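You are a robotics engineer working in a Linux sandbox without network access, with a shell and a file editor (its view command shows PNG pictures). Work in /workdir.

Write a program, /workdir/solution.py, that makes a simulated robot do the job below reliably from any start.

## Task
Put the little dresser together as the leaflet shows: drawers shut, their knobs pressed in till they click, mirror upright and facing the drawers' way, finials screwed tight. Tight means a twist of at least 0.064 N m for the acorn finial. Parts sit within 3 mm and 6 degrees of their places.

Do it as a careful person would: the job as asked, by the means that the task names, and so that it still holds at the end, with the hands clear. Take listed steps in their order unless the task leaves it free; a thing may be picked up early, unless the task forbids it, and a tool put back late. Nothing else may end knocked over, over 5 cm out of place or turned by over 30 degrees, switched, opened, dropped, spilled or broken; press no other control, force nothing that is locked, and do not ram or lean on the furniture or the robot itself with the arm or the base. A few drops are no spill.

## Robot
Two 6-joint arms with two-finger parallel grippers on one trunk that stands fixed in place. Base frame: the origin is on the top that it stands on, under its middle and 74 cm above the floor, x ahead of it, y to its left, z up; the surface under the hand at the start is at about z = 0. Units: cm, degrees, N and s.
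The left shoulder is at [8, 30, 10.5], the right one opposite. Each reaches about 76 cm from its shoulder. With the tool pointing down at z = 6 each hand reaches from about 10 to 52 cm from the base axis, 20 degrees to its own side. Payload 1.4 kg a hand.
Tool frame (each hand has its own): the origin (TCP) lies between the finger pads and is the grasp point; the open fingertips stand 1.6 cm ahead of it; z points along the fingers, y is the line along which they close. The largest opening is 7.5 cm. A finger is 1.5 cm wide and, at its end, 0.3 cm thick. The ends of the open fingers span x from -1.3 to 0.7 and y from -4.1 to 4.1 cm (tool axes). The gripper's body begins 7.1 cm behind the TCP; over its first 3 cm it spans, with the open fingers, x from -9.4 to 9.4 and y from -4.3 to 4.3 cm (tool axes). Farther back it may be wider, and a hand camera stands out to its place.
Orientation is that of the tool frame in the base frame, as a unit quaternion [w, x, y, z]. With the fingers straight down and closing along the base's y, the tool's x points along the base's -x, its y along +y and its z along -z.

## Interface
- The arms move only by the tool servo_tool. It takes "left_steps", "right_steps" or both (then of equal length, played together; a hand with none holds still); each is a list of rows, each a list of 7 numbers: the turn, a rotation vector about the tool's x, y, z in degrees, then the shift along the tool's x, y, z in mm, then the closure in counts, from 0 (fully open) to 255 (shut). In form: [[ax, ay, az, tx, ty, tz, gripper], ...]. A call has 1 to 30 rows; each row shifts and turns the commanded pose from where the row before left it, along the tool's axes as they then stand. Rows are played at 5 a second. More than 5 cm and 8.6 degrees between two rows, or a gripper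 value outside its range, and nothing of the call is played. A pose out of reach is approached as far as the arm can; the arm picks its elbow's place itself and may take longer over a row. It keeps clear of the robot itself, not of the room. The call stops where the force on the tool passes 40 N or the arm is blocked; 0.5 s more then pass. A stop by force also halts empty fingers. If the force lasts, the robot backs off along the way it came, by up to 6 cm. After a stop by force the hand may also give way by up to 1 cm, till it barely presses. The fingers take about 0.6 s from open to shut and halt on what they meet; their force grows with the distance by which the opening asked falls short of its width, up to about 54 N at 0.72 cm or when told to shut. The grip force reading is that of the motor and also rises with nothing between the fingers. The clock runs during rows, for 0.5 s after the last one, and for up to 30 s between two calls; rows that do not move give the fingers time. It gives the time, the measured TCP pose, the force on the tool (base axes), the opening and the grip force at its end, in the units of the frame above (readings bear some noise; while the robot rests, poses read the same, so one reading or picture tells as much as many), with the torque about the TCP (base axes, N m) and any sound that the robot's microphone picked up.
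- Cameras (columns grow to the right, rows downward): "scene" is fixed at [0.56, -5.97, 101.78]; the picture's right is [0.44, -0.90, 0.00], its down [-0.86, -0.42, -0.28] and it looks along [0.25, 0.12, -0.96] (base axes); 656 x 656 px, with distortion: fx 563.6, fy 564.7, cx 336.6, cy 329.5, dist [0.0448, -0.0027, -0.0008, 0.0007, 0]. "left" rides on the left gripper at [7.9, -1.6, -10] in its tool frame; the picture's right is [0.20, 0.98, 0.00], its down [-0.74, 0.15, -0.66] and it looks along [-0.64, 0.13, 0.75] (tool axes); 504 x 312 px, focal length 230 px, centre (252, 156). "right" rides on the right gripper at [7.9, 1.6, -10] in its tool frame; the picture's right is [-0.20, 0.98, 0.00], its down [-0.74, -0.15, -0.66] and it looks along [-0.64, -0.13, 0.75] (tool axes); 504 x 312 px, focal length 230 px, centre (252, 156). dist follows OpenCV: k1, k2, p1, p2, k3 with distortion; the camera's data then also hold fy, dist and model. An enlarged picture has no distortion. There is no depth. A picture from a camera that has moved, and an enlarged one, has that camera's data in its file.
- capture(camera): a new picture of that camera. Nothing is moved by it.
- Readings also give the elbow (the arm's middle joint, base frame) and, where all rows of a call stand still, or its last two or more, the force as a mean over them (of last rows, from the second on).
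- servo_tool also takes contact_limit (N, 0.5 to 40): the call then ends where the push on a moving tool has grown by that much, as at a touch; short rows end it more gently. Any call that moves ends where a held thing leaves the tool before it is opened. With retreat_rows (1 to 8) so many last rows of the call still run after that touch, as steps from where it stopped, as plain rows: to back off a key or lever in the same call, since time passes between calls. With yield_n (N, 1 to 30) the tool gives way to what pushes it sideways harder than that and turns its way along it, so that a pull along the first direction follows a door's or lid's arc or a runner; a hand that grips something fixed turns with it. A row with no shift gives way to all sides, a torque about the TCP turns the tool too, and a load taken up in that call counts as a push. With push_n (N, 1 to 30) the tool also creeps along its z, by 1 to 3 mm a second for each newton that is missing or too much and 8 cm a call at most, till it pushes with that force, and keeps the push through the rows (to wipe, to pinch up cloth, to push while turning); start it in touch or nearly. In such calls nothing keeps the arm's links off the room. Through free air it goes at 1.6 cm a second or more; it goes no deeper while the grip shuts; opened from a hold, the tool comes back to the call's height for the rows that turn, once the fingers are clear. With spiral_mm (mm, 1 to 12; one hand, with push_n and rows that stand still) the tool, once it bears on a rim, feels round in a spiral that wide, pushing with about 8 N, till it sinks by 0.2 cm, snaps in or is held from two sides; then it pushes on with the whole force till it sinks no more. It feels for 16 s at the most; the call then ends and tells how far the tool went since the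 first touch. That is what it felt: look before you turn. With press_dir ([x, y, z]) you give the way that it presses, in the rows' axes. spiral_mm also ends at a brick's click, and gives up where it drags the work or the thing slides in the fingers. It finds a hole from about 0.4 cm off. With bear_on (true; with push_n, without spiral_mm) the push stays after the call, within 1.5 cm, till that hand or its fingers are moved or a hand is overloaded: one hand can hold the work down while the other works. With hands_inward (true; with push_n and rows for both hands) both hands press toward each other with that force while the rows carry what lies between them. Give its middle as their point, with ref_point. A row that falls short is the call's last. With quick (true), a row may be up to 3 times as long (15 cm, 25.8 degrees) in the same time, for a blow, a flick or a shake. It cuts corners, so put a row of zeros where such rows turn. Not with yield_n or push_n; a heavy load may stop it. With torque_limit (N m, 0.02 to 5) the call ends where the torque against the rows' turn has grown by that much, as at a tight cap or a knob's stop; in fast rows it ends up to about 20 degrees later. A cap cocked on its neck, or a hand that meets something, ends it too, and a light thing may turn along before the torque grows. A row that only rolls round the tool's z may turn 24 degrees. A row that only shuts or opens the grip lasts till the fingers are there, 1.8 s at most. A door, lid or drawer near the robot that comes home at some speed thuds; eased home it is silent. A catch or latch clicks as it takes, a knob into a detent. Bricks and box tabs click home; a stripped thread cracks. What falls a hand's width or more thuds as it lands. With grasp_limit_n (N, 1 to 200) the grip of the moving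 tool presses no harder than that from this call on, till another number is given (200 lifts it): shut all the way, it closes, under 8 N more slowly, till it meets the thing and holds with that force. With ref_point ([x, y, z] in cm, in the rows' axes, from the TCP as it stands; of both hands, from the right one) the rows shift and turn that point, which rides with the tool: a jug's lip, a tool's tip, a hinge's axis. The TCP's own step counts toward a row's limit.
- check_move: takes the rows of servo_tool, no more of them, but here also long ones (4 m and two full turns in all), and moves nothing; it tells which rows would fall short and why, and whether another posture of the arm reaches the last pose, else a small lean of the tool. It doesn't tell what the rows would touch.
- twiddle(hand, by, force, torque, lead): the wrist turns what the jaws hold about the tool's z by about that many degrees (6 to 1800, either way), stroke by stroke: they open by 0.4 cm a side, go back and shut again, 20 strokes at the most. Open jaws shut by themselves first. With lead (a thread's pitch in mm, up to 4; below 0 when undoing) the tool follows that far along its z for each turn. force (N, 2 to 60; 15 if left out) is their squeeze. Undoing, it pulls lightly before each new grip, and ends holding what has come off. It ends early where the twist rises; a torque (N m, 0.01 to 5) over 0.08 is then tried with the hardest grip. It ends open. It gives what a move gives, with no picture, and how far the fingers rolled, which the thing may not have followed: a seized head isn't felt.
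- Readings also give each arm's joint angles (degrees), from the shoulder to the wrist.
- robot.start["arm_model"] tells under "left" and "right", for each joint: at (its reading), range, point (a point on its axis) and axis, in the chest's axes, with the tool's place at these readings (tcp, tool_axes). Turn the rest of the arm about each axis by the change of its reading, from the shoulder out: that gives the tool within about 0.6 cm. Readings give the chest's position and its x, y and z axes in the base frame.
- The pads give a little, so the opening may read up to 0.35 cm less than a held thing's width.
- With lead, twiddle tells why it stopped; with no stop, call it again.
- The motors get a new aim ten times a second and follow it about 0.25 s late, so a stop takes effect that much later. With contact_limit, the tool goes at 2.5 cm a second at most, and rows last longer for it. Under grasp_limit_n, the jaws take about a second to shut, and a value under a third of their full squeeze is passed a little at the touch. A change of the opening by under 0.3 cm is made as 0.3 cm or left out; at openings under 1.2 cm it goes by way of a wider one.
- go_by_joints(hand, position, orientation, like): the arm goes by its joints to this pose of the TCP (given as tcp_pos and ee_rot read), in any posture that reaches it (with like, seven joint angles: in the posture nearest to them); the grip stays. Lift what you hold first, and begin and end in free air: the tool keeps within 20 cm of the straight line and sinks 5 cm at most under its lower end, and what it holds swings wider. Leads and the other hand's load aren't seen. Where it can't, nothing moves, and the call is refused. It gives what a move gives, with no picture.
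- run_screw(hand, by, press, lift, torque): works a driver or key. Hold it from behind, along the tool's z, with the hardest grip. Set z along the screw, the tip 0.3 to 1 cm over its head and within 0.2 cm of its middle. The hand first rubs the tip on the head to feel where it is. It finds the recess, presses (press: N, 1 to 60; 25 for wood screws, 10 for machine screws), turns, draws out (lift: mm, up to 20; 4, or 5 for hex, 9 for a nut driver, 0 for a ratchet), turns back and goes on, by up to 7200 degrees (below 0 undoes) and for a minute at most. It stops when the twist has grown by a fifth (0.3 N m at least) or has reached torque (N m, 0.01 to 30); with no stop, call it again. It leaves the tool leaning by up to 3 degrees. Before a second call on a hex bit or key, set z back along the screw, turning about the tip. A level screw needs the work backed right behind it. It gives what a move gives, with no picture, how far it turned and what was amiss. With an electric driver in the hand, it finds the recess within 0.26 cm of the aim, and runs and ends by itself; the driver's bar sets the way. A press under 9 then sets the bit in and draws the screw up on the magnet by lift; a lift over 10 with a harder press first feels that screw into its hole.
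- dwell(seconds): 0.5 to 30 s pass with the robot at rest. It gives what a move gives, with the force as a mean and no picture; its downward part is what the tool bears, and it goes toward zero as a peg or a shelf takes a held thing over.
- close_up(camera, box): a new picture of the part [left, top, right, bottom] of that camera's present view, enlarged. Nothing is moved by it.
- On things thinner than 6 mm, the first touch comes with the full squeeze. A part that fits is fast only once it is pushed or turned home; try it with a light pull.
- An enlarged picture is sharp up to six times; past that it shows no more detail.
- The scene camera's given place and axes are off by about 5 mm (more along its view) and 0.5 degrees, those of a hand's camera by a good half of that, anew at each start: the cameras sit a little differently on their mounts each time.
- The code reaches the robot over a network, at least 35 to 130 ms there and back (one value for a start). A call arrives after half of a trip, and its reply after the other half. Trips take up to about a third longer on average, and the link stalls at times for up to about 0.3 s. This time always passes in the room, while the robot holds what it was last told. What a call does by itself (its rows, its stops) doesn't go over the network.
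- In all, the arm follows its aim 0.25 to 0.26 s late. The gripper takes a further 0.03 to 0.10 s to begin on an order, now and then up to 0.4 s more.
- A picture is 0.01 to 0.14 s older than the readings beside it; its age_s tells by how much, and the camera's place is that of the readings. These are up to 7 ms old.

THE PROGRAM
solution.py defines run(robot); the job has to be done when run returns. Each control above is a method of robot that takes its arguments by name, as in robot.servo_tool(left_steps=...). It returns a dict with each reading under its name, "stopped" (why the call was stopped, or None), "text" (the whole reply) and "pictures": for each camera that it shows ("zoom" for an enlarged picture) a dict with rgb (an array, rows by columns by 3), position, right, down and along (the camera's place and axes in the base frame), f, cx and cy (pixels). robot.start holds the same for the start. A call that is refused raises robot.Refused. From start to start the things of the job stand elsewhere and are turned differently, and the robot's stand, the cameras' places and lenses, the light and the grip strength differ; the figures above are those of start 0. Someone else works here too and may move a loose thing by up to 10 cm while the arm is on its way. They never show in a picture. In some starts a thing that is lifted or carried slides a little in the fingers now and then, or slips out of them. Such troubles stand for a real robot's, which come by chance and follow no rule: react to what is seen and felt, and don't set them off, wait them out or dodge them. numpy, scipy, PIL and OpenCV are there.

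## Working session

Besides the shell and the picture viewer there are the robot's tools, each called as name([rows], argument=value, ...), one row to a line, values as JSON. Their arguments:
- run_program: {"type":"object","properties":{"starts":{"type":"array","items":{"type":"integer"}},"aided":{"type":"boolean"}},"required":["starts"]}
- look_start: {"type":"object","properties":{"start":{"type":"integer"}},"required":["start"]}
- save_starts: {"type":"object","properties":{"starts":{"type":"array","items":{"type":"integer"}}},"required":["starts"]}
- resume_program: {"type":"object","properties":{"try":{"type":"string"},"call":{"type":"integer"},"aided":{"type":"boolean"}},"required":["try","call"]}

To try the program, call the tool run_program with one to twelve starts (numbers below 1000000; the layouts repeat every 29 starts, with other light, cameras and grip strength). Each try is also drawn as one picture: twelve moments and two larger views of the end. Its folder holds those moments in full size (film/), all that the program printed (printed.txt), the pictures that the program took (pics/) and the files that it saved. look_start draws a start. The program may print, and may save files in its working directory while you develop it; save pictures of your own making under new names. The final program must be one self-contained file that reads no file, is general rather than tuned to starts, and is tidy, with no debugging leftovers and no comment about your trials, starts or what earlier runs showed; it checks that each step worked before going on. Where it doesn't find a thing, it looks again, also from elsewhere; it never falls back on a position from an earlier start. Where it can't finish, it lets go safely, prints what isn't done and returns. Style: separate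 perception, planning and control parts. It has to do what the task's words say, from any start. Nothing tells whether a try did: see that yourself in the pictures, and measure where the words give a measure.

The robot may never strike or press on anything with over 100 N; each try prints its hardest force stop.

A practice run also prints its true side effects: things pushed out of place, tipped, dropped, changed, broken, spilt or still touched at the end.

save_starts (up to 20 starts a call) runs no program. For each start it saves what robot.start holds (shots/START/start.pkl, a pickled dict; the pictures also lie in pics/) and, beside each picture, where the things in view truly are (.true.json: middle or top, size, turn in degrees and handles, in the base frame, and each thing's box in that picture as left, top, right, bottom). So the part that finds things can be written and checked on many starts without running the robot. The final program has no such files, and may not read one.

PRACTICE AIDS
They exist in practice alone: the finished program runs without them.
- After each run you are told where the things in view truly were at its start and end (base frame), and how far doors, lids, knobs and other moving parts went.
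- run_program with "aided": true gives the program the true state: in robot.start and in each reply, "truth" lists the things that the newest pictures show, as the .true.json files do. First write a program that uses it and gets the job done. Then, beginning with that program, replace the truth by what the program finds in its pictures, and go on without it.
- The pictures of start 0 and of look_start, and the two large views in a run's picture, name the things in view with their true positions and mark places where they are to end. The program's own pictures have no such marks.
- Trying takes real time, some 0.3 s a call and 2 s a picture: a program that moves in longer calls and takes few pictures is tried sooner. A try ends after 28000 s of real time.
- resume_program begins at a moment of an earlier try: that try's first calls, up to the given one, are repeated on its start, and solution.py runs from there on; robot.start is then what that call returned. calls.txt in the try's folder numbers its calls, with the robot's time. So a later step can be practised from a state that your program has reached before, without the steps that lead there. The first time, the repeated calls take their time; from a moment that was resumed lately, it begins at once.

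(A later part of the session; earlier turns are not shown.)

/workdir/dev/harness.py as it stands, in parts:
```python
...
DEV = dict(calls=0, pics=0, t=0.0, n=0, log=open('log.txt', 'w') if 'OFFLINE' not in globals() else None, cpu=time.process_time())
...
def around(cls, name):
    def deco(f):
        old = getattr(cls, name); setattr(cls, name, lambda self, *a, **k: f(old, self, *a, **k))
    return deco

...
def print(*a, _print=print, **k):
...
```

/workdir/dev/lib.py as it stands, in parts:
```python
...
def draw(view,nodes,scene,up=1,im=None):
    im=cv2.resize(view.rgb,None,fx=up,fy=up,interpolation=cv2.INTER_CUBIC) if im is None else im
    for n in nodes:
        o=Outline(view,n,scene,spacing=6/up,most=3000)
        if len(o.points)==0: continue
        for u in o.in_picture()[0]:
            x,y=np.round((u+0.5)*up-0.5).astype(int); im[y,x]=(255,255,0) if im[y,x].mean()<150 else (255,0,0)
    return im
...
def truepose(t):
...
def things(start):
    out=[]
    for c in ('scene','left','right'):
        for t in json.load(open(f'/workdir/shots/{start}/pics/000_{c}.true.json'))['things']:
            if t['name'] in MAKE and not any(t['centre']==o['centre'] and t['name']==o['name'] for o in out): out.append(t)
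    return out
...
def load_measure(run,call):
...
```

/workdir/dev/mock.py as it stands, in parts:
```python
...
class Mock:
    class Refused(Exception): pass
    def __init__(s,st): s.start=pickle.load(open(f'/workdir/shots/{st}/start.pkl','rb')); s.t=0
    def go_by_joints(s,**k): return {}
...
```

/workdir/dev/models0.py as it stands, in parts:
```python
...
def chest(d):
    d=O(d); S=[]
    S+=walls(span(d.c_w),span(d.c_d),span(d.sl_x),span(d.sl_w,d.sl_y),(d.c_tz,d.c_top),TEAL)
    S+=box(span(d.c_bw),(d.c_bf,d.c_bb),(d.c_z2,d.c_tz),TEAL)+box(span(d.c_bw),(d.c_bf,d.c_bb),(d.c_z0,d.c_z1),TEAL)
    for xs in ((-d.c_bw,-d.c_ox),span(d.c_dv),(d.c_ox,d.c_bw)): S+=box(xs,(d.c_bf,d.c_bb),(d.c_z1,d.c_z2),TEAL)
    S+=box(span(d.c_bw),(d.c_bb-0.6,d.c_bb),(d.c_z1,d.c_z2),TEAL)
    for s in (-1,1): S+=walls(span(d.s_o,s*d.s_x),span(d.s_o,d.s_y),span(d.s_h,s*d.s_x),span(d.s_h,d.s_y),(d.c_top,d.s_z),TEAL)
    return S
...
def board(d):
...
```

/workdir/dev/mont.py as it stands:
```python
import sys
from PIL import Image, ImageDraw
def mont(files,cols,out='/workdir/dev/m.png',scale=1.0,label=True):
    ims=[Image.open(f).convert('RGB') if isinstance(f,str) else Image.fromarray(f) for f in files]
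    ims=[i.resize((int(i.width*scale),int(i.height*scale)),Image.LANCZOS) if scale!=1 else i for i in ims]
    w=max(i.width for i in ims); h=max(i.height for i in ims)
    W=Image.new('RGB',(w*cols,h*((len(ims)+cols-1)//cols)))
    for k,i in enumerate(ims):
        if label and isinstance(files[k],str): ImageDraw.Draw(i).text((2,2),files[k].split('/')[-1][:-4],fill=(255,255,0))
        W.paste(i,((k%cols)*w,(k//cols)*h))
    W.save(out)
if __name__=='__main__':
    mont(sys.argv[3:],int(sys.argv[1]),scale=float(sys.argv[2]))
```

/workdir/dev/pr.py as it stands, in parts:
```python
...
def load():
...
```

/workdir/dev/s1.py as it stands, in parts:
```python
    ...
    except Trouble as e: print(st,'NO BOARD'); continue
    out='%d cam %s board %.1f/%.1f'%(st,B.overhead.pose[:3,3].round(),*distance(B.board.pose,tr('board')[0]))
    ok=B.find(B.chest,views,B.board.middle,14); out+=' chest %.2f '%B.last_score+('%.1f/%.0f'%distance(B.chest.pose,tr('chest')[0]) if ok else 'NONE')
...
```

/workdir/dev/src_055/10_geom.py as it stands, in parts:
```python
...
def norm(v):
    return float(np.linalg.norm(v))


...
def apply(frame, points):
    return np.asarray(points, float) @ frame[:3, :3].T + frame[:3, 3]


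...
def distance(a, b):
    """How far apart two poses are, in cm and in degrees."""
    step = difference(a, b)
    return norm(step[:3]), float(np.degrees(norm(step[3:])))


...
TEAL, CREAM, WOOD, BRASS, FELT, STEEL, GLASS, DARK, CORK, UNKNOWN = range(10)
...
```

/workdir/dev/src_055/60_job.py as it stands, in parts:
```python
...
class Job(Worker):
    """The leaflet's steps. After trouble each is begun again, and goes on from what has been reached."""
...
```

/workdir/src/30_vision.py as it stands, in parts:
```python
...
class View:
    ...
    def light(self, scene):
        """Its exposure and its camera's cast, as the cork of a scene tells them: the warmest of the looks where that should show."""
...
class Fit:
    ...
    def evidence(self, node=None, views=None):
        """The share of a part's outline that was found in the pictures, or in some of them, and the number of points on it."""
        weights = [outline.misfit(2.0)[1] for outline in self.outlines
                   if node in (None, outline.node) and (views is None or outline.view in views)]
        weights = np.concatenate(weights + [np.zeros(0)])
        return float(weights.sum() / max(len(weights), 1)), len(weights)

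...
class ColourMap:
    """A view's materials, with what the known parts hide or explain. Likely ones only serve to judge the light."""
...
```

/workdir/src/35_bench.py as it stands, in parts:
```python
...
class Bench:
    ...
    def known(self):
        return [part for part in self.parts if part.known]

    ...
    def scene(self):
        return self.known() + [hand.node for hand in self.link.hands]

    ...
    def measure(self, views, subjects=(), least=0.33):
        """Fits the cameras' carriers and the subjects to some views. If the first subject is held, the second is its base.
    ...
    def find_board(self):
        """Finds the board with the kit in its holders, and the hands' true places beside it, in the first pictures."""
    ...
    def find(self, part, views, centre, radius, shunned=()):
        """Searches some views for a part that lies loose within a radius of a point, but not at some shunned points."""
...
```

```bash
cd /workdir/dev; cat > s15.py <<'E'
from lib import *
class R:
    class Refused(Exception): pass
for st in sys.argv[1:]:
    r=R(); r.start=pickle.load(open(f'/workdir/shots/{st}/start.pkl','rb')); job=Job(r); DEV['job']=job; B=job.bench; T=things(st); s='S%s'%st
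    try:
        views=B.find_board(); tb=[t for t in T if 'board' in t['name']]; tc=[t for t in T if 'chest' in t['name']]
        s+=' board %.1f/%.1f'%distance(B.board.pose,truepose(tb[0]))
        s+=' chest %.1f/%.0f'%distance(B.chest.pose,truepose(tc[0])) if B.find(B.chest,views,B.board.middle,14) and tc else ' NOCHEST'
        tf=[t['centre'] for t in T if 'finial' in t['name']]
        for f in B.finials:
            s+=' f %.1f'%min([norm(f.middle-c) for c in tf]+[99]) if B.find(f,views,apply(B.board.pose,(25,-5,0)),24) else ' f -'
        s+=' '+' '.join(str(np.median(v.camera.lights,0)[1:]) if v.camera.lights else '-' for v in views).replace('0.','.').replace('  ',' ')
    except Trouble as e: s+=' '+str(e)
    print(s,flush=True)
E
python3 s15.py 209 228 230 300 301 302 303 304 305 306 0 1 2 3 4 5 6 7 8 9 10 11 12 13 14 > /tmp/a.txt 2>&1 & python3 s15.py 307 308 309 310 311 312 313 314 315 316 15 16 17 18 19 20 21 22 23 24 25 26 27 28 111 > /tmp/b.txt 2>&1; wait; cat /tmp/a.txt /tmp/b.txt
cat > w5.py <<'E'
from lib import *
ims=[]
for c in (37,810):
    job,views,_=load_measure('055_start228',c); B=job.bench; B.measure(views); f=[f for f in B.finials if not f.known][0]; v=views[0]
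    m=ColourMap(v,B.scene()); ims+=[draw(v,B.known(),B.scene()),(np.dstack([m.chances[...,CREAM],m.chances[...,CREAM],m.chances[...,UNKNOWN]])*255).astype(np.uint8)]
mont(ims,2)
E
python3 w5.py
```

```text
S209 board 0.3/0.6 chest 0.6/1 f 0.3 f - [-.14 .07] [-.05 .01] [ .01 -.02]
S228 board 0.1/0.5 chest 0.1/1 f 0.2 f 28.7 [-.06 .04] [-.07 .03] [-.14 .09]
S230 board 0.1/0.4 chest 0.1/0 f - f - [.  .01] [-.1  .07] [ .1 -.08]
S300 board 0.1/0.4 chest 0.0/0 f 0.3 f 0.2 [-.04 .08] [-.03 .03] [-.02 .05]
S301 board 0.2/0.4 chest 0.1/0 f 0.3 f 0.2 [-.01 .03] [-.02 .01] [-.01 -. ]
S302 board 0.2/0.3 chest 0.3/0 f 0.3 f 0.7 [-.04 .04] [-.04 .03] [-.04 .04]
S303 board 0.2/0.6 chest 0.1/0 f 0.3 f - [ .03 -.01] [ .05 -.04] [ .08 -.07]
S304 board 0.2/0.3 chest 0.1/0 f 0.6 f - [-.02 .04] [.02 .02] [-.  .03]
S305 board 0.2/0.0 chest 0.2/0 f 0.4 f 0.3 [-.02 .07] [-.  .03] [-.01 .04]
S306 board 0.2/0.3 chest 0.1/0 f - f - [-.01 -.01] [ .  -.03] [ .03 -.05]
S0 board 0.0/0.1 chest 0.1/0 f 0.2 f 0.2 [-.01 .01] [-.02 -.02] [ .  -.04]
S1 board 0.3/0.8 chest 0.3/1 f 0.6 f 0.5 [ .03 -.02] [ .01 -.04] [ .05 -.03]
S2 board 0.2/0.3 chest 0.2/0 f 0.3 f 0.7 [-.03 . ] [-.03 -.01] [-.05 .01]
S3 board 0.3/0.2 chest 0.2/1 f 0.6 f - [-.02 .04] [-.  .02] [ .02 -. ]
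S4 board 0.2/0.8 chest 0.2/1 f 0.8 f 0.7 [ .02 -.02] [ .02 -.05] [ .04 -.05]
S5 board 0.1/0.3 chest 0.0/0 f 0.1 f 0.1 [-.02 .02] [ .01 -.04] [-.04 -. ]
S6 board 0.2/0.3 chest 0.2/0 f 0.1 f 0.1 [ .01 -.02] [-.13 .06] [-.01 -.01]
S7 board 0.3/0.2 chest 0.4/1 f 0.5 f - [ .05 -.05] [-.02 -.02] [-.01 -.02]
S8 board 0.3/0.1 chest 0.3/0 f 0.7 f 0.4 [.01 . ] [-.03 -. ] [.  .01]
S9 board 0.1/0.3 chest 0.1/0 f 0.5 f 0.5 [-.03 .01] [-.02 .01] [-.01 -.01]
S10 board 0.1/0.3 chest 0.1/0 f 0.2 f 0.1 [-.01 . ] [-.03 .01] [-.02 .01]
S11 board 0.2/0.0 chest 0.1/0 f - f - [.01 . ] [-.01 -.02] [ .03 -.03]
S12 board 0.2/0.4 chest 0.3/0 f 0.7 f - [ .01 -.02] [ .02 -.07] [ .03 -.05]
S13 board 0.2/0.4 chest 0.1/0 f - f - [-.01 .01] [ .01 -.01] [ .04 -.03]
S14 board 0.1/0.3 chest 0.1/0 f 0.6 f 0.7 [-.01 -.02] [-.02 -.02] [ .02 -.05]
S307 board 0.2/0.2 chest 0.2/0 f 0.4 f - [ .03 -.04] [ .01 -.04] [ .02 -.03]
S308 board 0.1/0.2 chest 0.1/0 f 0.2 f - [-.02 .02] [-.04 .01] [-.03 .03]
S309 board 0.1/0.3 NOCHEST f 0.1 f - [-.08 .01] [-.  -.03] [-.03 -.02]
S310 board 0.2/0.2 chest 0.1/0 f 0.1 f 0.1 [ .06 -.04] [-.02 .01] [ .03 -.02]
S311 board 0.4/0.1 chest 0.4/1 f - f - [-.04 .03] [-.02 -. ] [-.07 .02]
S312 board 0.0/0.1 chest 0.0/0 f 0.2 f 0.2 [-.02 .04] [-.04 .03] [-.04 .06]
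S313 board 0.3/0.7 chest 0.3/0 f 0.3 f 0.5 [.03 . ] [ .08 -.06] [ .05 -.03]
S314 board 0.2/0.3 chest 0.3/0 f 0.2 f 34.0 [ .02 -.05] [ .01 -.03] [ .03 -.04]
S315 board 0.1/0.2 chest 0.0/1 f 0.1 f - [-.09 .04] [-.01 .01] [-.  -.02]
S316 board 0.2/0.2 chest 0.2/0 f 0.3 f - [-.01 .07] [-.  .03] [-.04 .06]
S15 board 0.2/0.0 chest 0.1/0 f 0.3 f 0.5 [.03 .01] [.02 .01] [.01 .02]
S16 board 0.2/0.0 chest 0.1/0 f - f - [.  .02] [ .02 -.02] [-.04 .03]
S17 board 0.1/0.6 chest 0.0/0 f - f - [-.04 .06] [-.02 .06] [-.06 .09]
S18 board 0.1/0.3 chest 0.1/0 f 0.6 f - [-.03 .07] [-.02 .05] [-.02 .04]
S19 board 0.1/1.0 chest 0.3/1 f 0.4 f 0.2 [ .03 -.06] [-.02 -.01] [ .01 -.01]
S20 board 0.1/0.1 chest 0.1/0 f 0.2 f 0.1 [ .02 -.03] [ .03 -.05] [ .04 -.04]
S21 board 0.3/0.0 chest 0.2/1 f 0.3 f - [.04 .02] [.  .02] [ .05 -. ]
S22 board 0.1/0.4 chest 0.1/1 f 0.3 f 0.0 [-.03 .06] [-.02 .07] [-.03 .08]
S23 board 0.5/0.4 chest 0.5/0 f 0.7 f 0.4 [-.02 -.01] [-.04 -.03] [-.01 -.02]
S24 board 1.0/0.2 NOCHEST f 5.1 f - [-.03 -. ] [-.03 .02] [-.03 -.02]
S25 board 0.1/0.6 chest 0.1/0 f 0.2 f 0.1 [-.05 .01] [ .08 -.06] [ .  -.03]
S26 board 0.1/0.2 chest 0.1/0 f 0.0 f - [-.03 .06] [.01 .01] [-.  .01]
S27 board 0.2/0.8 chest 0.2/1 f 0.5 f - [ .02 -.04] [ .01 -.05] [ .03 -.06]
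S28 board 0.2/0.1 chest 0.1/0 f 0.1 f - [-.01 -. ] [ .03 -.03] [ .05 -.05]
S111 board 0.1/0.2 chest 0.1/0 f 0.5 f - [-.01 -.03] [-.01 -.01] [-.02 -. ]
```

View /workdir/dev/m.png

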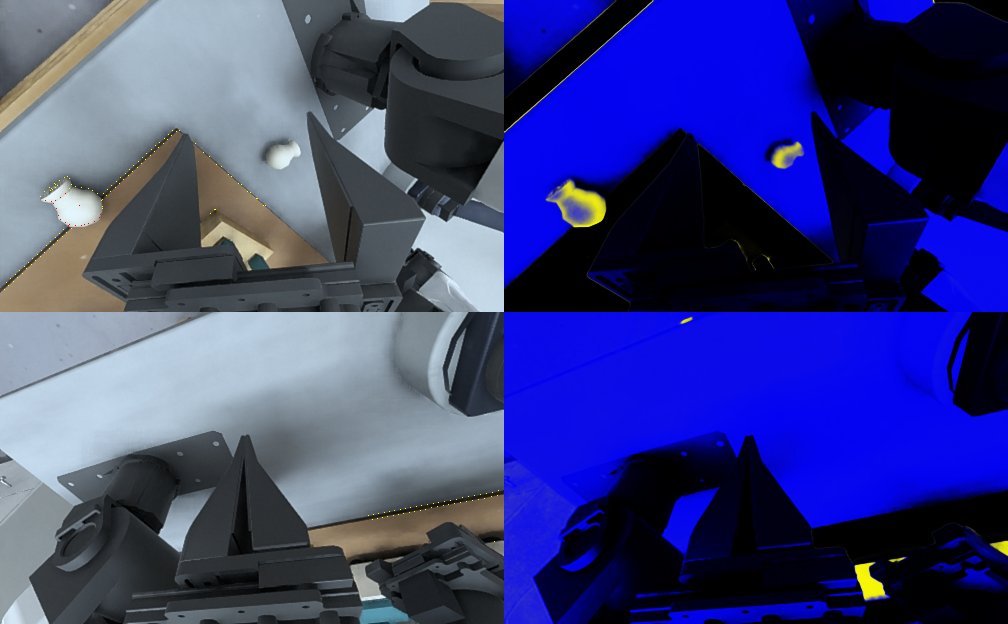

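```bash
cd /workdir/dev; cat > w5.py <<'E'
from lib import *
import lib
job,views,_=load_measure('055_start228',37); B=job.bench; B.measure(views); f=[f for f in B.finials if not f.known][0]; v=views[0]
lp=lib.likely_poses
def spy(*a,**k):
    r=lp(*a,**k); print(len(a[4]),[(round(s,2),F[:3,3].round(1)) for s,F in r]); return r
lib.likely_poses=spy
@around(Bench,'fitted')
def _(old,self,*a):
    r=old(self,*a); print(r.evidence(),a[0].middle); return r
B.find(f,views,np.array([20,-20,0]),18)
L=v.light(B.scene()); print((v.looks[154,266:300:3]-L).round(2).T); print(v.looks[130,270]-L)
class R:
    class Refused(Exception): pass
ims=[]
for st in (309,24):
    r=R(); r.start=pickle.load(open(f'/workdir/shots/{st}/start.pkl','rb')); job=Job(r); DEV['job']=job; B=job.bench; T=things(st)
    views=B.find_board(); print([t['centre'] for t in T if 'chest' in t['name']]); print(B.find(B.chest,views,B.board.middle,14)); ims.append(draw(views[0],B.known(),B.scene()))
mont(ims,2,scale=0.8)
E
python3 w5.py
```

```text
51 [(0.29, array([ 14.3, -26.1,   1.2])), (0.27, array([ 17.7, -26.1,   1.2])), (0.27, array([ 15.1, -27.2,   2.3])), (0.23, array([ 16.9, -27.2,   2.3]))]
(0.5928528833083243, 37) [ 16.09 -26.35   1.2 ]
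(0.42740522300754036, 37) [ 15.78 -25.99   1.21]
(0.5875109763741865, 52) [ 16.14 -26.62   1.37]
(0.43040184749964777, 58) [ 15.64 -26.55   1.39]
[[-0.38 -0.13  0.13  0.31  0.42  0.48  0.5   0.5   0.51  0.5   0.48  0.46]
 [ 0.08  0.09  0.09  0.08  0.08  0.07  0.06  0.06  0.06  0.06  0.07  0.06]
 [-0.06 -0.1  -0.1  -0.09 -0.08 -0.07 -0.07 -0.06 -0.06 -0.06 -0.06 -0.05]]
[0.16 0.03 0.01]
594 [(0.51, array([35.2,  0.8,  0. ]))]
[[34.2, -0.5, 4.9]]
355 [(0.33, array([29.7,  4.7,  0.6])), (0.33, array([28.7, -3.3,  0.6])), (0.33, array([33.7, -0.3,  0.6])), (0.32, array([27.7, -4.3,  0.6]))]
(0.25285711421119417, 247) [29.65  4.85  5.5 ]
(0.3147284631978969, 146) [27.99 -5.28  5.5 ]
(0.4256413151274253, 147) [34.27 -0.45  5.5 ]
(0.3814820452682475, 132) [27.85 -5.25  5.5 ]
False
594 [(0.41, array([31.2,  0.8,  0. ]))]
[[29.5, -1.8, 4.9]]
408 [(0.32, array([32.4, -9.8,  0.6])), (0.31, array([35.4, -6.8,  0.6])), (0.26, array([31.4, -8.8,  0.6])), (0.24, array([33.4, -7.8,  0.6]))]
(0.21818414350974488, 128) [32.  -9.3  5.5]
(0.129382930413782, 185) [36.52 -6.26  5.5 ]
(0.15660729244391836, 157) [ 31.72 -10.3    5.5 ]
(0.23399333650267357, 310) [34.19 -9.09  5.5 ]
False
```

View /workdir/dev/m.png

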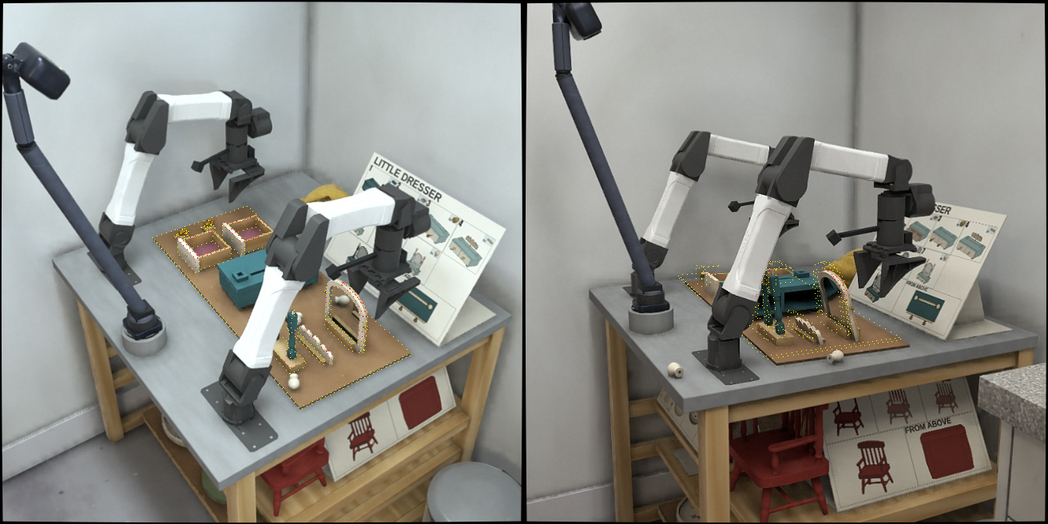

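```bash
cd /workdir; ls; wc -l src/*.py; du -sh runs; ls runs | tail -30; grep -E "TROUBLE|FAILED" runs/055_start*/log.txt | cut -c1-200
```

```text
dev
pics
runs
shots
solution.py
src
start0
    17 src/00_head.py
   180 src/10_geom.py
   103 src/20_shapes.py
   134 src/25_kit.py
   420 src/30_vision.py
   385 src/35_bench.py
   355 src/40_plan.py
   352 src/45_planner.py
   374 src/50_control.py
   530 src/55_skills.py
   431 src/60_job.py
  3281 total
7.2G	runs
052_start39
052_start40
052_start41
052_start51
052_start53
052_start82
054_start111
054_start24
054_start36
054_start37
054_start41
054_start42
054_start43
054_start44
054_start45
054_start46
054_start47
054_start48
055_start203
055_start204
055_start205
055_start207
055_start208
055_start209
055_start217
055_start223
055_start226
055_start228
055_start229
055_start230
runs/055_start204/log.txt:[25 71s] TROUBLE chest: the drawer has been moved < set_chest take approach
runs/055_start204/log.txt:[264 399s] TROUBLE knob 1: the knob did not click < put_knob click_in
runs/055_start204/log.txt:[299 471s] TROUBLE knob 1: the knob is not where it was < put_knob take approach
runs/055_start207/log.txt:[669 1016s] TROUBLE mirror: the mirror would not go in < put_mirror hook_in
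runs/055_start208/log.txt:[51 124s] TROUBLE chest: the chest is not where it was < set_chest take approach
runs/055_start208/log.txt:[87 182s] TROUBLE chest: the knob has been moved < regain_chest set_chest take approach
runs/055_start208/log.txt:[138 253s] TROUBLE drawer 1: the drawer is not where it was < put_drawer fetch pick_up take approach
runs/055_start208/log.txt:[251 414s] TROUBLE drawer 2: the drawer is not where it was < put_drawer fetch pick_up take approach
runs/055_start208/log.txt:[381 603s] TROUBLE knob 1: the knob has been moved < put_knob fetch pick_up take approach
runs/055_start208/log.txt:[490 758s] TROUBLE knob 2: the knob is not where it was < put_knob fetch pick_up move take approach
runs/055_start208/log.txt:[754 1165s] TROUBLE rail: the rail would not go in < put_tenon hook_in
runs/055_start208/log.txt:[908 1384s] TROUBLE post 2: the post is not where it was < put_tenon fetch pick_up take approach
runs/055_start209/log.txt:[101 292s] TROUBLE chest: the chest has been moved < set_chest take approach
runs/055_start209/log.txt:[753 1252s] TROUBLE mirror: the mirror would not go in < put_mirror hook_in
runs/055_start217/log.txt:[238 378s] TROUBLE knob 1: the fingers find no hold on the chest < put_knob hold_chest brace
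runs/055_start217/log.txt:[838 1521s] TROUBLE finial 2: a move was cut short: the arm would meet the robot's body < put_finial fetch pick_up nudge glide follow play
runs/055_start223/log.txt:[332 460s] TROUBLE knob 2: a pose is out of reach < put_knob unbrace glide line
runs/055_start226/log.txt:[509 772s] TROUBLE mirror: the mirror or its seat is not where it was < put_mirror check
runs/055_start228/log.txt:[840 1620s] TROUBLE finial 2: the finial was not found < put_finial fetch pick_up locate search
runs/055_start228/log.txt:[906 1790s] TROUBLE finial 2: the finial was not found < put_finial fetch pick_up locate search
runs/055_start228/log.txt:[972 1966s] TROUBLE finial 2: the finial was not found < put_finial fetch pick_up locate search
runs/055_start228/log.txt:[1038 2140s] TROUBLE finial 2: the finial was not found < put_finial fetch pick_up locate search
runs/055_start228/log.txt:[1104 2314s] TROUBLE finial 2: the finial was not found < put_finial fetch pick_up locate search
runs/055_start228/log.txt:[1170 2488s] TROUBLE finial 2: the finial was not found < put_finial fetch pick_up locate search
runs/055_start228/log.txt:[1236 2658s] TROUBLE finial 2: the finial was not found < put_finial fetch pick_up locate search
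runs/055_start228/log.txt:[1236 2658s] FAILED finial 2 Trouble('finial 2 failed')
runs/055_start230/log.txt:[25 75s] TROUBLE chest: the chest has been moved < set_chest take approach
runs/055_start230/log.txt:[985 1696s] TROUBLE finial 2: the finial would not go in < put_finial enter
```

```bash
cd /workdir; cat src/35_bench.py
```

```text
class Part(Node):
    """A thing on the bench. It is unknown, lies loose, or rides with its holder, a hand or the dresser."""

    def __init__(self, kind):
        super().__init__(kind.name, shape=kind.shape)
        self.kind, self.known, self.play, self.pivot = kind, False, None, np.eye(4)

    @property
    def middle(self):
        return apply(self.pose, self.shape.middle)

    @property
    def corners(self):
        return apply(self.pose, self.shape.corners)

    def surroundings(self, room):
        """The corners of a box round it, with some room to spare."""
        corners = self.corners
        return np.array(list(itertools.product(*zip(corners.min(0) - room, corners.max(0) + room))))

    def angle_to(self, frame):
        return angle_between(self.pose[:3, 2], frame[:3, 2]) if self.kind.turned else distance(self.pose, frame)[1]

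    def lay(self, frame):
        """Notes that it lies loose at about this pose."""
        self.parent, self.local, self.known, self.play = None, frame.copy(), True, None
        self.loosen()

    def ride(self, parent, frame, play, pivot=np.eye(4)):
        """Notes that it sits in or on something, with some play (cm, degrees) about a frame given in its own."""
        self.parent, self.known, self.play, self.pivot = parent, True, play, pivot
        self.place(frame)
        self.loosen()

    def loosen(self, scale=1.0):
        """Allows for the ways in which it can lie otherwise than thought."""
        if self.play:
            self.doubt(*(scale * np.array(spread) for spread in self.play), self.pose @ self.pivot)
        elif self.kind.turned:
            along = unit(self.pose[:3, 2] * (1, 1, 0) + (1e-3, 0, 0))
            self.doubt((0.3 * scale, 0.3 * scale, 0.12), (0, 4 * scale, 5 * scale),
                       pose(self.middle, np.c_[along, np.cross(EZ, along), EZ]))
        else:
            self.doubt((0.25 * scale, 0.25 * scale, 0.01), (0.05, 0.05, 1.2 * scale), pose(self.middle))


class Bench:
    """What is known of the board and the parts, and the looking that keeps it up to date."""

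    def __init__(self, link):
        self.link, self.start = link, link.robot.start['pictures']
        self.overhead = Camera('scene camera', camera_pose(self.start['scene']))
        self.board, self.chest = Part(BOARD), Part(CHEST)
        self.kit = [Part(kind) for kind, *_ in KIT]
        self.drawers, self.knobs, (self.rail,), self.posts, (self.mirror,) = (
            [part for part in self.kit if part.kind is kind] for kind in (DRAWER, KNOB, RAIL, POST, MIRROR))
        self.finials = [Part(FINIAL), Part(FINIAL)]
        self.parts = [self.board, self.chest] + self.kit + self.finials

    def known(self):
        return [part for part in self.parts if part.known]

    def loose(self):
        """The known parts that lie about or in their holders."""
        return [part for part in self.known()[1:] if part.parent in (None, self.board)]

    def swings(self, part):
        """Tells whether a part is the mirror, hung in its cradles."""
        return part is self.mirror and part.parent is self.chest

    def scene(self):
        return self.known() + [hand.node for hand in self.link.hands]

    def support(self, points):
        """Height of the board or the table under points."""
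        local = apply(inverse(self.board.pose), points)
        return BOARD_TOP * ((np.abs(local[..., 0]) < 36) & (np.abs(local[..., 1]) < 15))

    def resting(self, part):
        """The pose in which a part comes to lie when it is let go where it is."""
        frame = part.pose
        if part.kind.turned:
            attitude = min(part.kind.attitudes, key=lambda other: abs(other[2, 2] - frame[2, 2]))
            yaw = np.degrees(np.arctan2(frame[0, 2], -frame[1, 2]))
        else:
            attitude = max(part.kind.attitudes, key=lambda other: other[2, :3] @ frame[2, :3])
            yaw = yaw_of(frame[:3, :3] @ attitude[:3, :3].T)
        return flat(*part.middle[:2], self.support(part.middle), yaw) @ attitude

    def holders(self, part):
        """The pose and the play in each holder that suits a part and has no other in it."""
        homes = [(self.board.pose @ home, play) for kind, home, *play in KIT if kind is part.kind]
        return [(frame, play) for frame, play in homes
                if all(distance(other.pose, frame)[0] > 2 for other in self.known() if other is not part)]

    def lodge(self, part):
        """Tells whether a loose part lies in a holder, and if so notes that."""
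        for frame, play in self.holders(part):
            if norm((apply(frame, part.shape.middle) - part.middle)[:2]) < 1.6 and part.angle_to(frame) < 20:
                part.ride(self.board, frame, play)
                return True
        return False

    def view(self, hand=None, box=None, picture=None):
        """A picture from a hand or, with none, from the scene camera."""
        picture = picture or self.link.picture(hand.side if hand else 'scene', box)
        screens = [other.spheres()[0] + (0, 0, 0, 0.4) for other in self.link.hands if other is not hand]
        return View(picture, hand.camera if hand else self.overhead, np.vstack(screens))

    def close_view(self, hand, points, least=130):
        """An enlarged picture round some points, or None if they are not in the camera's field."""
        wide = View(self.start[hand.side if hand else 'scene'], hand.camera if hand else self.overhead)
        pixels, depths = wide.project(np.asarray(points))
        pixels = pixels[(depths > 3) & wide.inside(pixels, -30)]
        if not len(pixels):
            return None
        size = wide.size * np.clip(max((np.ptp(pixels, axis=0) + 30) / wide.size), least / wide.size[0], 1)
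        corner = np.clip((pixels.min(0) + pixels.max(0) - size) / 2, 0, wide.size - size)
        return self.view(hand, np.r_[corner, corner + size])

    def overhead_views(self, depth=(-22, 18)):
        """Enlarged pictures from the scene camera of both halves of the board, or of another strip along it."""
        halves = [apply(self.board.pose, list(itertools.product(xs, depth, (0, 10)))) for xs in ((-42, 2), (-2, 42))]
        return [view for view in (self.close_view(None, points) for points in halves) if view]

    def all_views(self):
        return [self.view(hand) for hand in self.link.hands] + self.overhead_views()

    def fitted(self, part, views, doubt):
        """Fits one part alone to some views, and returns the fit."""
        part.loosen(doubt)
        fit, pairs = Fit([part], self.scene()), [(view, part) for view in views if self._may_show(view, part)]
        fit.hunt(pairs)
        fit.refine(pairs)
        return fit

    def try_leans(self, part, views):
        """Tries a part in its slot upright and leaning to either side, and keeps the pose that shows best."""
        results = []
        for (home, _), lean in itertools.product(self.holders(part), (0, 16, -16)):
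            part.place(home @ shift(y=lean / 70) @ turn(EX, lean))
            results.append((self.fitted(part, views, 2).evidence()[0] - 0.03 * bool(lean), part.pose))
        if results:
            part.place(max(results, key=lambda result: result[0])[1])

    def follow_load(self, hand):
        """Looks whether a hand's load has slid down in the fingers, and if so notes how it sits now. Returns how far it slid."""
        part, views, results = hand.load, [self.view(hand)], []
        held, down = part.pose, unit(hand.pose[:3, 1] * hand.pose[2, 1] - EZ)
        for slide in np.arange(0, 3.3, 0.4):
            part.place(pose(slide * down) @ held)
            share, count = self.fitted(part, views, 1.5).evidence()
            results.append((share * (count >= 20) - 0.1 * (slide > 0), part.pose))
            if results[0][0] > 0.65:
                break
        share, frame = max(results, key=lambda result: result[0])
        slid = apply(frame @ inverse(held), hand.pose[:3, 3]) - hand.pose[:3, 3]
        if share < 0.48 or norm(slid) < 0.45:
            frame, slid = held, np.zeros(3)
        part.ride(hand.node, frame, part.play, inverse(frame) @ hand.pose)
        return norm(slid)

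    def follow_board(self):
        """Looks from above whether the board has been pushed. If so, what lies on it is taken to have gone along."""
        board, before, corners = self.board, self.board.pose, self.board.corners
        lying = [part for part in self.loose() if part.parent is None and self.support(part.middle)]
        fit = self.fitted(board, self.overhead_views(), 5)
        if fit.evidence()[0] < 0.5 or np.abs(board.corners - corners).max() < 0.7:
            return fit.undo()
        for part in lying:
            part.lay(board.pose @ inverse(before) @ part.pose)

    def measure(self, views, subjects=(), least=0.33):
        """Fits the cameras' carriers and the subjects to some views. If the first subject is held, the second is its base.

        Returns the subjects that were recognised, by at least some share of their outline."""
        hands = [hand for hand in self.link.hands if any(view.camera is hand.camera for view in views)]
        parts = list(dict.fromkeys([*subjects, *(part for part in (self.board, self.chest) if part.known)]))

        def unseen(candidates, floor, points=0):
            found = [(part, *fit.evidence(part)) for part in parts if part in candidates]
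            return [part for part, share, count in found if count and (share < floor or count < points)]

        def reset(doubt=1.0):
            fit.undo()
            for hand in hands:
                hand.locate(doubt)

        while True:
            fit = self._fit(views, hands, parts, subjects)
            if hands and unseen(subjects, least) + unseen(parts, 0.33):
                frames, merit = fit.frames(), fit.merit()
                reset(2.5)
                wider = self._fit(views, hands, parts, subjects)
                if wider.merit() > 1.15 * merit + 8:
                    fit = wider
                else:
                    reset()
                    fit.undo(frames)
            dropped = unseen(subjects, least, 20) or unseen(parts, 0.33)
            if not dropped:
                break
            reset()
            parts = [part for part in parts if part not in dropped]
        seen = [part for part in subjects if fit.evidence(part)[1]]
        for hand in hands:
            hand.learn(fit.cov_of(hand.node))
        return seen

    def _fit(self, views, hands, parts, subjects):
        """Fits the cameras' carriers, and those of some parts that are subjects, to what some views show of them all."""
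        carriers = [hand.node for hand in hands] + [self.overhead] * any(view.camera is self.overhead for view in views)
        pairs = [(view, part) for view in views for part in parts if self._may_show(view, part)]
        fit = Fit(carriers + [part for part in subjects if part in parts], self.scene())
        for carrier in carriers:
            fit.hunt([(view, part) for view, part in pairs
                      if carrier in view.camera.chain() and carrier not in part.chain() and not self.swings(part)], [carrier])
        for part in fit.free[len(carriers):]:
            fit.hunt([(view, shown) for view, shown in pairs if part in shown.chain()], [part])
        fit.refine(pairs)
        for hand in hands:
            if len(hands) > 1 and len(subjects) > 1 and hand.load is subjects[0]:
                self._triangulate(fit, pairs, hand, subjects[1])
        return fit

    def _triangulate(self, fit, pairs, holder, base):
        """Mends a fit where one hand's camera does not see a held part, or the base that it goes into, as the fit has it.

        A camera tells depth poorly, so the holding hand is sought along the line of sight of the one that agrees."""
        part, watcher = holder.load, holder.other
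        sights = [[(view, shown) for view, shown in pairs if view.camera is hand.camera and shown is subject]
                  for hand, subject in ((watcher, base), (watcher, part), (holder, base), (holder, part))]

        def shares():
            found = [fit.evidence(sight[0][1], [view for view, _ in sight]) if sight else (0, 0) for sight in sights]
            return np.array([share if count >= 30 else np.nan for share, count in found])

        remedies = ((0.45, [(watcher, sights[0], None), (holder, sights[1], holder.camera)]),
                    (0.55, [(holder, sights[1], holder.camera)]),
                    (0.5, [(holder, sights[2], watcher.camera)]))
        for index, (least, hunts) in enumerate(remedies):
            before, frames = shares(), fit.frames()
            if before[index] < least:
                for hunt in hunts:
                    self._seek(*hunt)
                fit.refine(sum(sights, []), (3.0,))
                fit.refine(pairs)
                if np.nansum(shares() - before) <= 0:
                    fit.undo(frames)
                    fit.refine(pairs, (1.8,))

    def _seek(self, hand, pairs, eye):
        """Hunts for a hand farther afield: along the line from an eye to its load or, with no eye, to all sides."""
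        cov = hand.node.cov
        ways = unit(hand.load.middle - eye.pose[:3, 3])[None] @ hand.pose[:3, :3] if eye else np.eye(3)
        hand.node.cov = cov + block_diag(0.4 ** 2 * ways.T @ ways + 0.1 ** 2 * np.eye(3), np.zeros((3, 3)))
        Fit([hand.node], self.scene()).hunt(pairs)
        hand.node.cov = cov

    def missing(self, parts):
        """Those of some parts that new pictures from all cameras should show where they were, but do not."""
        views, missed = self.all_views(), []
        self.measure(views)
        for part in parts:
            fit = self.fitted(part, views, 1.5)
            share, count = fit.evidence()
            fit.undo()
            if count >= 15 and share < 0.42:
                missed.append(part)
        return missed

    @staticmethod
    def _may_show(view, part):
        pixel, depth = view.project(part.middle)
        return depth > -part.shape.radius and (depth < 2 * part.shape.radius
                                               or view.inside(pixel, -1.5 * part.shape.radius * view.focal[0] / depth))

    def calibrate(self, hand, view):
        """Finds how a hand's camera sits on its mount, from the edges of the fingers."""
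        size, view.size = view.size, np.minimum(view.size, (view.size[0], 225))
        fit = Fit([hand.camera], [hand.node])
        fit.hunt([(view, hand.node)])
        fit.refine([(view, hand.node)])
        view.size = size
        if fit.evidence()[0] < 0.35:
            fit.undo()

    def find_board(self):
        """Finds the board with the kit in its holders, and the hands' true places beside it, in the first pictures."""
        solids = list(BOARD.shape.solids)
        for kind, home, *_ in KIT:
            solids += [Solid(*np.split(apply(home, solid.corners), 2), solid.material) for solid in kind.shape.solids]
        views = [self.view(hand, picture=self.start[hand.side]) for hand in self.link.hands]
        overhead = self.view(picture=self.start['scene'])
        for hand, view in zip(self.link.hands, views):
            self.calibrate(hand, view)
        spots = np.stack(np.meshgrid(np.arange(24, 41, 0.8), np.arange(-8, 13, 0.8), 0), -1).reshape(-1, 3)
        self.board.place(flat(*spots.mean(0), -90))
        maps = [ColourMap(view, [hand.node for hand in self.link.hands], [self.board]) for view in [overhead] + views]
        guesses = likely_poses(maps, Shape(solids), CORK, [turn(EZ, yaw) for yaw in range(-104, -75, 2)], spots, 45, 1)
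        if not guesses:
            raise Trouble('the board was not found')
        self.board.lay(guesses[0][1])
        for part, (_, home, cm, degrees) in zip(self.kit, KIT):
            part.ride(self.board, self.board.pose @ home, (cm, degrees))
        for finial in self.finials:
            finial.place(self.board.pose @ shift(25, -8, BOARD_TOP))
        self.board.loosen(3)
        self.overhead.doubt(0.3, 0.3)
        fit = Fit([self.board, self.overhead], self.scene())
        pairs = [(overhead, part) for part in self.known()]
        fit.hunt(pairs, [self.board])
        fit.refine(pairs)
        self.overhead.doubt(0.1, 0.1)
        for cm in (1.0, 0.7):
            errors = self._place_hands(views, cm)
            for node in (self.board, self.overhead) if errors else ():
                node.place(shift(*-0.9 * np.mean(errors, 0)[:2]) @ node.pose)
        self._place_hands(views, 0.35)
        return [overhead] + views

    def _place_hands(self, views, cm):
        """Measures the hands against the kit. Returns how far from their readings those lie that see some of it.

        That is mostly the scene camera's error, which the board shares."""
        errors = []
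        for hand, view in zip(self.link.hands, views):
            hand.start_afresh(cm)
            if self.measure([view], [part for part in self.kit if part.shape.radius > 4], 0.52):
                errors.append((hand.pose - hand.kinematics.forward(hand.joints))[:3, 3])
        return errors

    def find(self, part, views, centre, radius, shunned=()):
        """Searches some views for a part that lies loose within a radius of a point, but not at some shunned points."""
        kind, part.known, was = part.kind, False, (part.parent, part.local)
        maps = [ColourMap(view, self.scene()) for view in views]
        step = float(np.clip(kind.shape.radius / 8, 0.35, 1.0))
        spots = np.stack(np.meshgrid(*[np.arange(-radius, radius, step)] * 2, 0), -1).reshape(-1, 3)
        spots = spots[np.linalg.norm(spots, axis=1) < radius] + (centre[0], centre[1], 0)
        for point in [*shunned, *(other.middle for other in self.known() if other.kind is kind)]:
            spots = spots[np.linalg.norm((spots - point)[:, :2], axis=1) > 2.0]
        spots[:, 2] = self.support(spots)
        probes = apply(kind.attitudes[0], kind.shape.middle)[2] * EZ + np.array([0 * EX] + [6 * EX, -6 * EX, 6 * EY, -6 * EY] * (kind is CHEST))
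        votes = [m.vote(spots + probe, kind.colour) for m in maps for probe in probes]
        if kind is not MIRROR:
            spots = spots[np.max([chance * usable for chance, usable in votes], 0) > 0.4]
        attitudes, best = kind.headings(30 if kind.turned else 10), (0.58 if kind.turned else 0.42, None)
        for colours, frame in likely_poses(maps, kind.shape, kind.colour, attitudes, spots, 9 if kind.turned else 16):
            part.lay(frame)
            share, count = self.fitted(part, views, 2.5).evidence()
            if count >= 10 and share + 0.15 * min(colours - 0.4, 0.4) > best[0]:
                best = share + 0.15 * min(colours - 0.4, 0.4), part.pose
        if best[1] is None:
            part.known, (part.parent, part.local) = False, was
        else:
            part.lay(best[1])
        return part.known

    def orient(self, part, views):
        """Tries a loose turned part in every attitude about its head, and keeps the one that explains the most edges.

        At the board's edge it may also lean with its head on the board. Returns the share of its outline that was found."""
        eye, head = views[-1].camera.pose[:3, 3], apply(part.pose, part.kind.head)
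        pairs, results = [(view, part) for view in views], []
        grounds = np.unique(self.support(head + 1.6 * np.array([EX, -EX, EY, -EY])))
        frames = [shift(z=ground) @ attitude for ground in grounds for attitude in part.kind.headings(24)]
        frames += [shift(z=grounds[0]) @ turn(EZ, yaw) @ part.kind.lying(turn(EX, 58)) for yaw in range(0, 360, 24) if len(grounds) > 1]

        def tried(frame, doubt):
            part.lay(frame)
            part.loosen(doubt)
            fit = Fit([part], self.scene())
            fit.refine(pairs, (5.0, 2.0))
            share, count = fit.evidence()
            return (share - 0.35) * count, share, part.pose

        for frame in frames:
            local = apply(frame, part.kind.head)
            spot = eye + (head - eye) * (local[2] - eye[2]) / min(head[2] - eye[2], -1)
            results.append(tried(shift(*(spot - local)[:2]) @ frame, 1.5))
        _, share, frame = max(results, key=lambda result: result[0])
        part.lay(frame)
        return share
```

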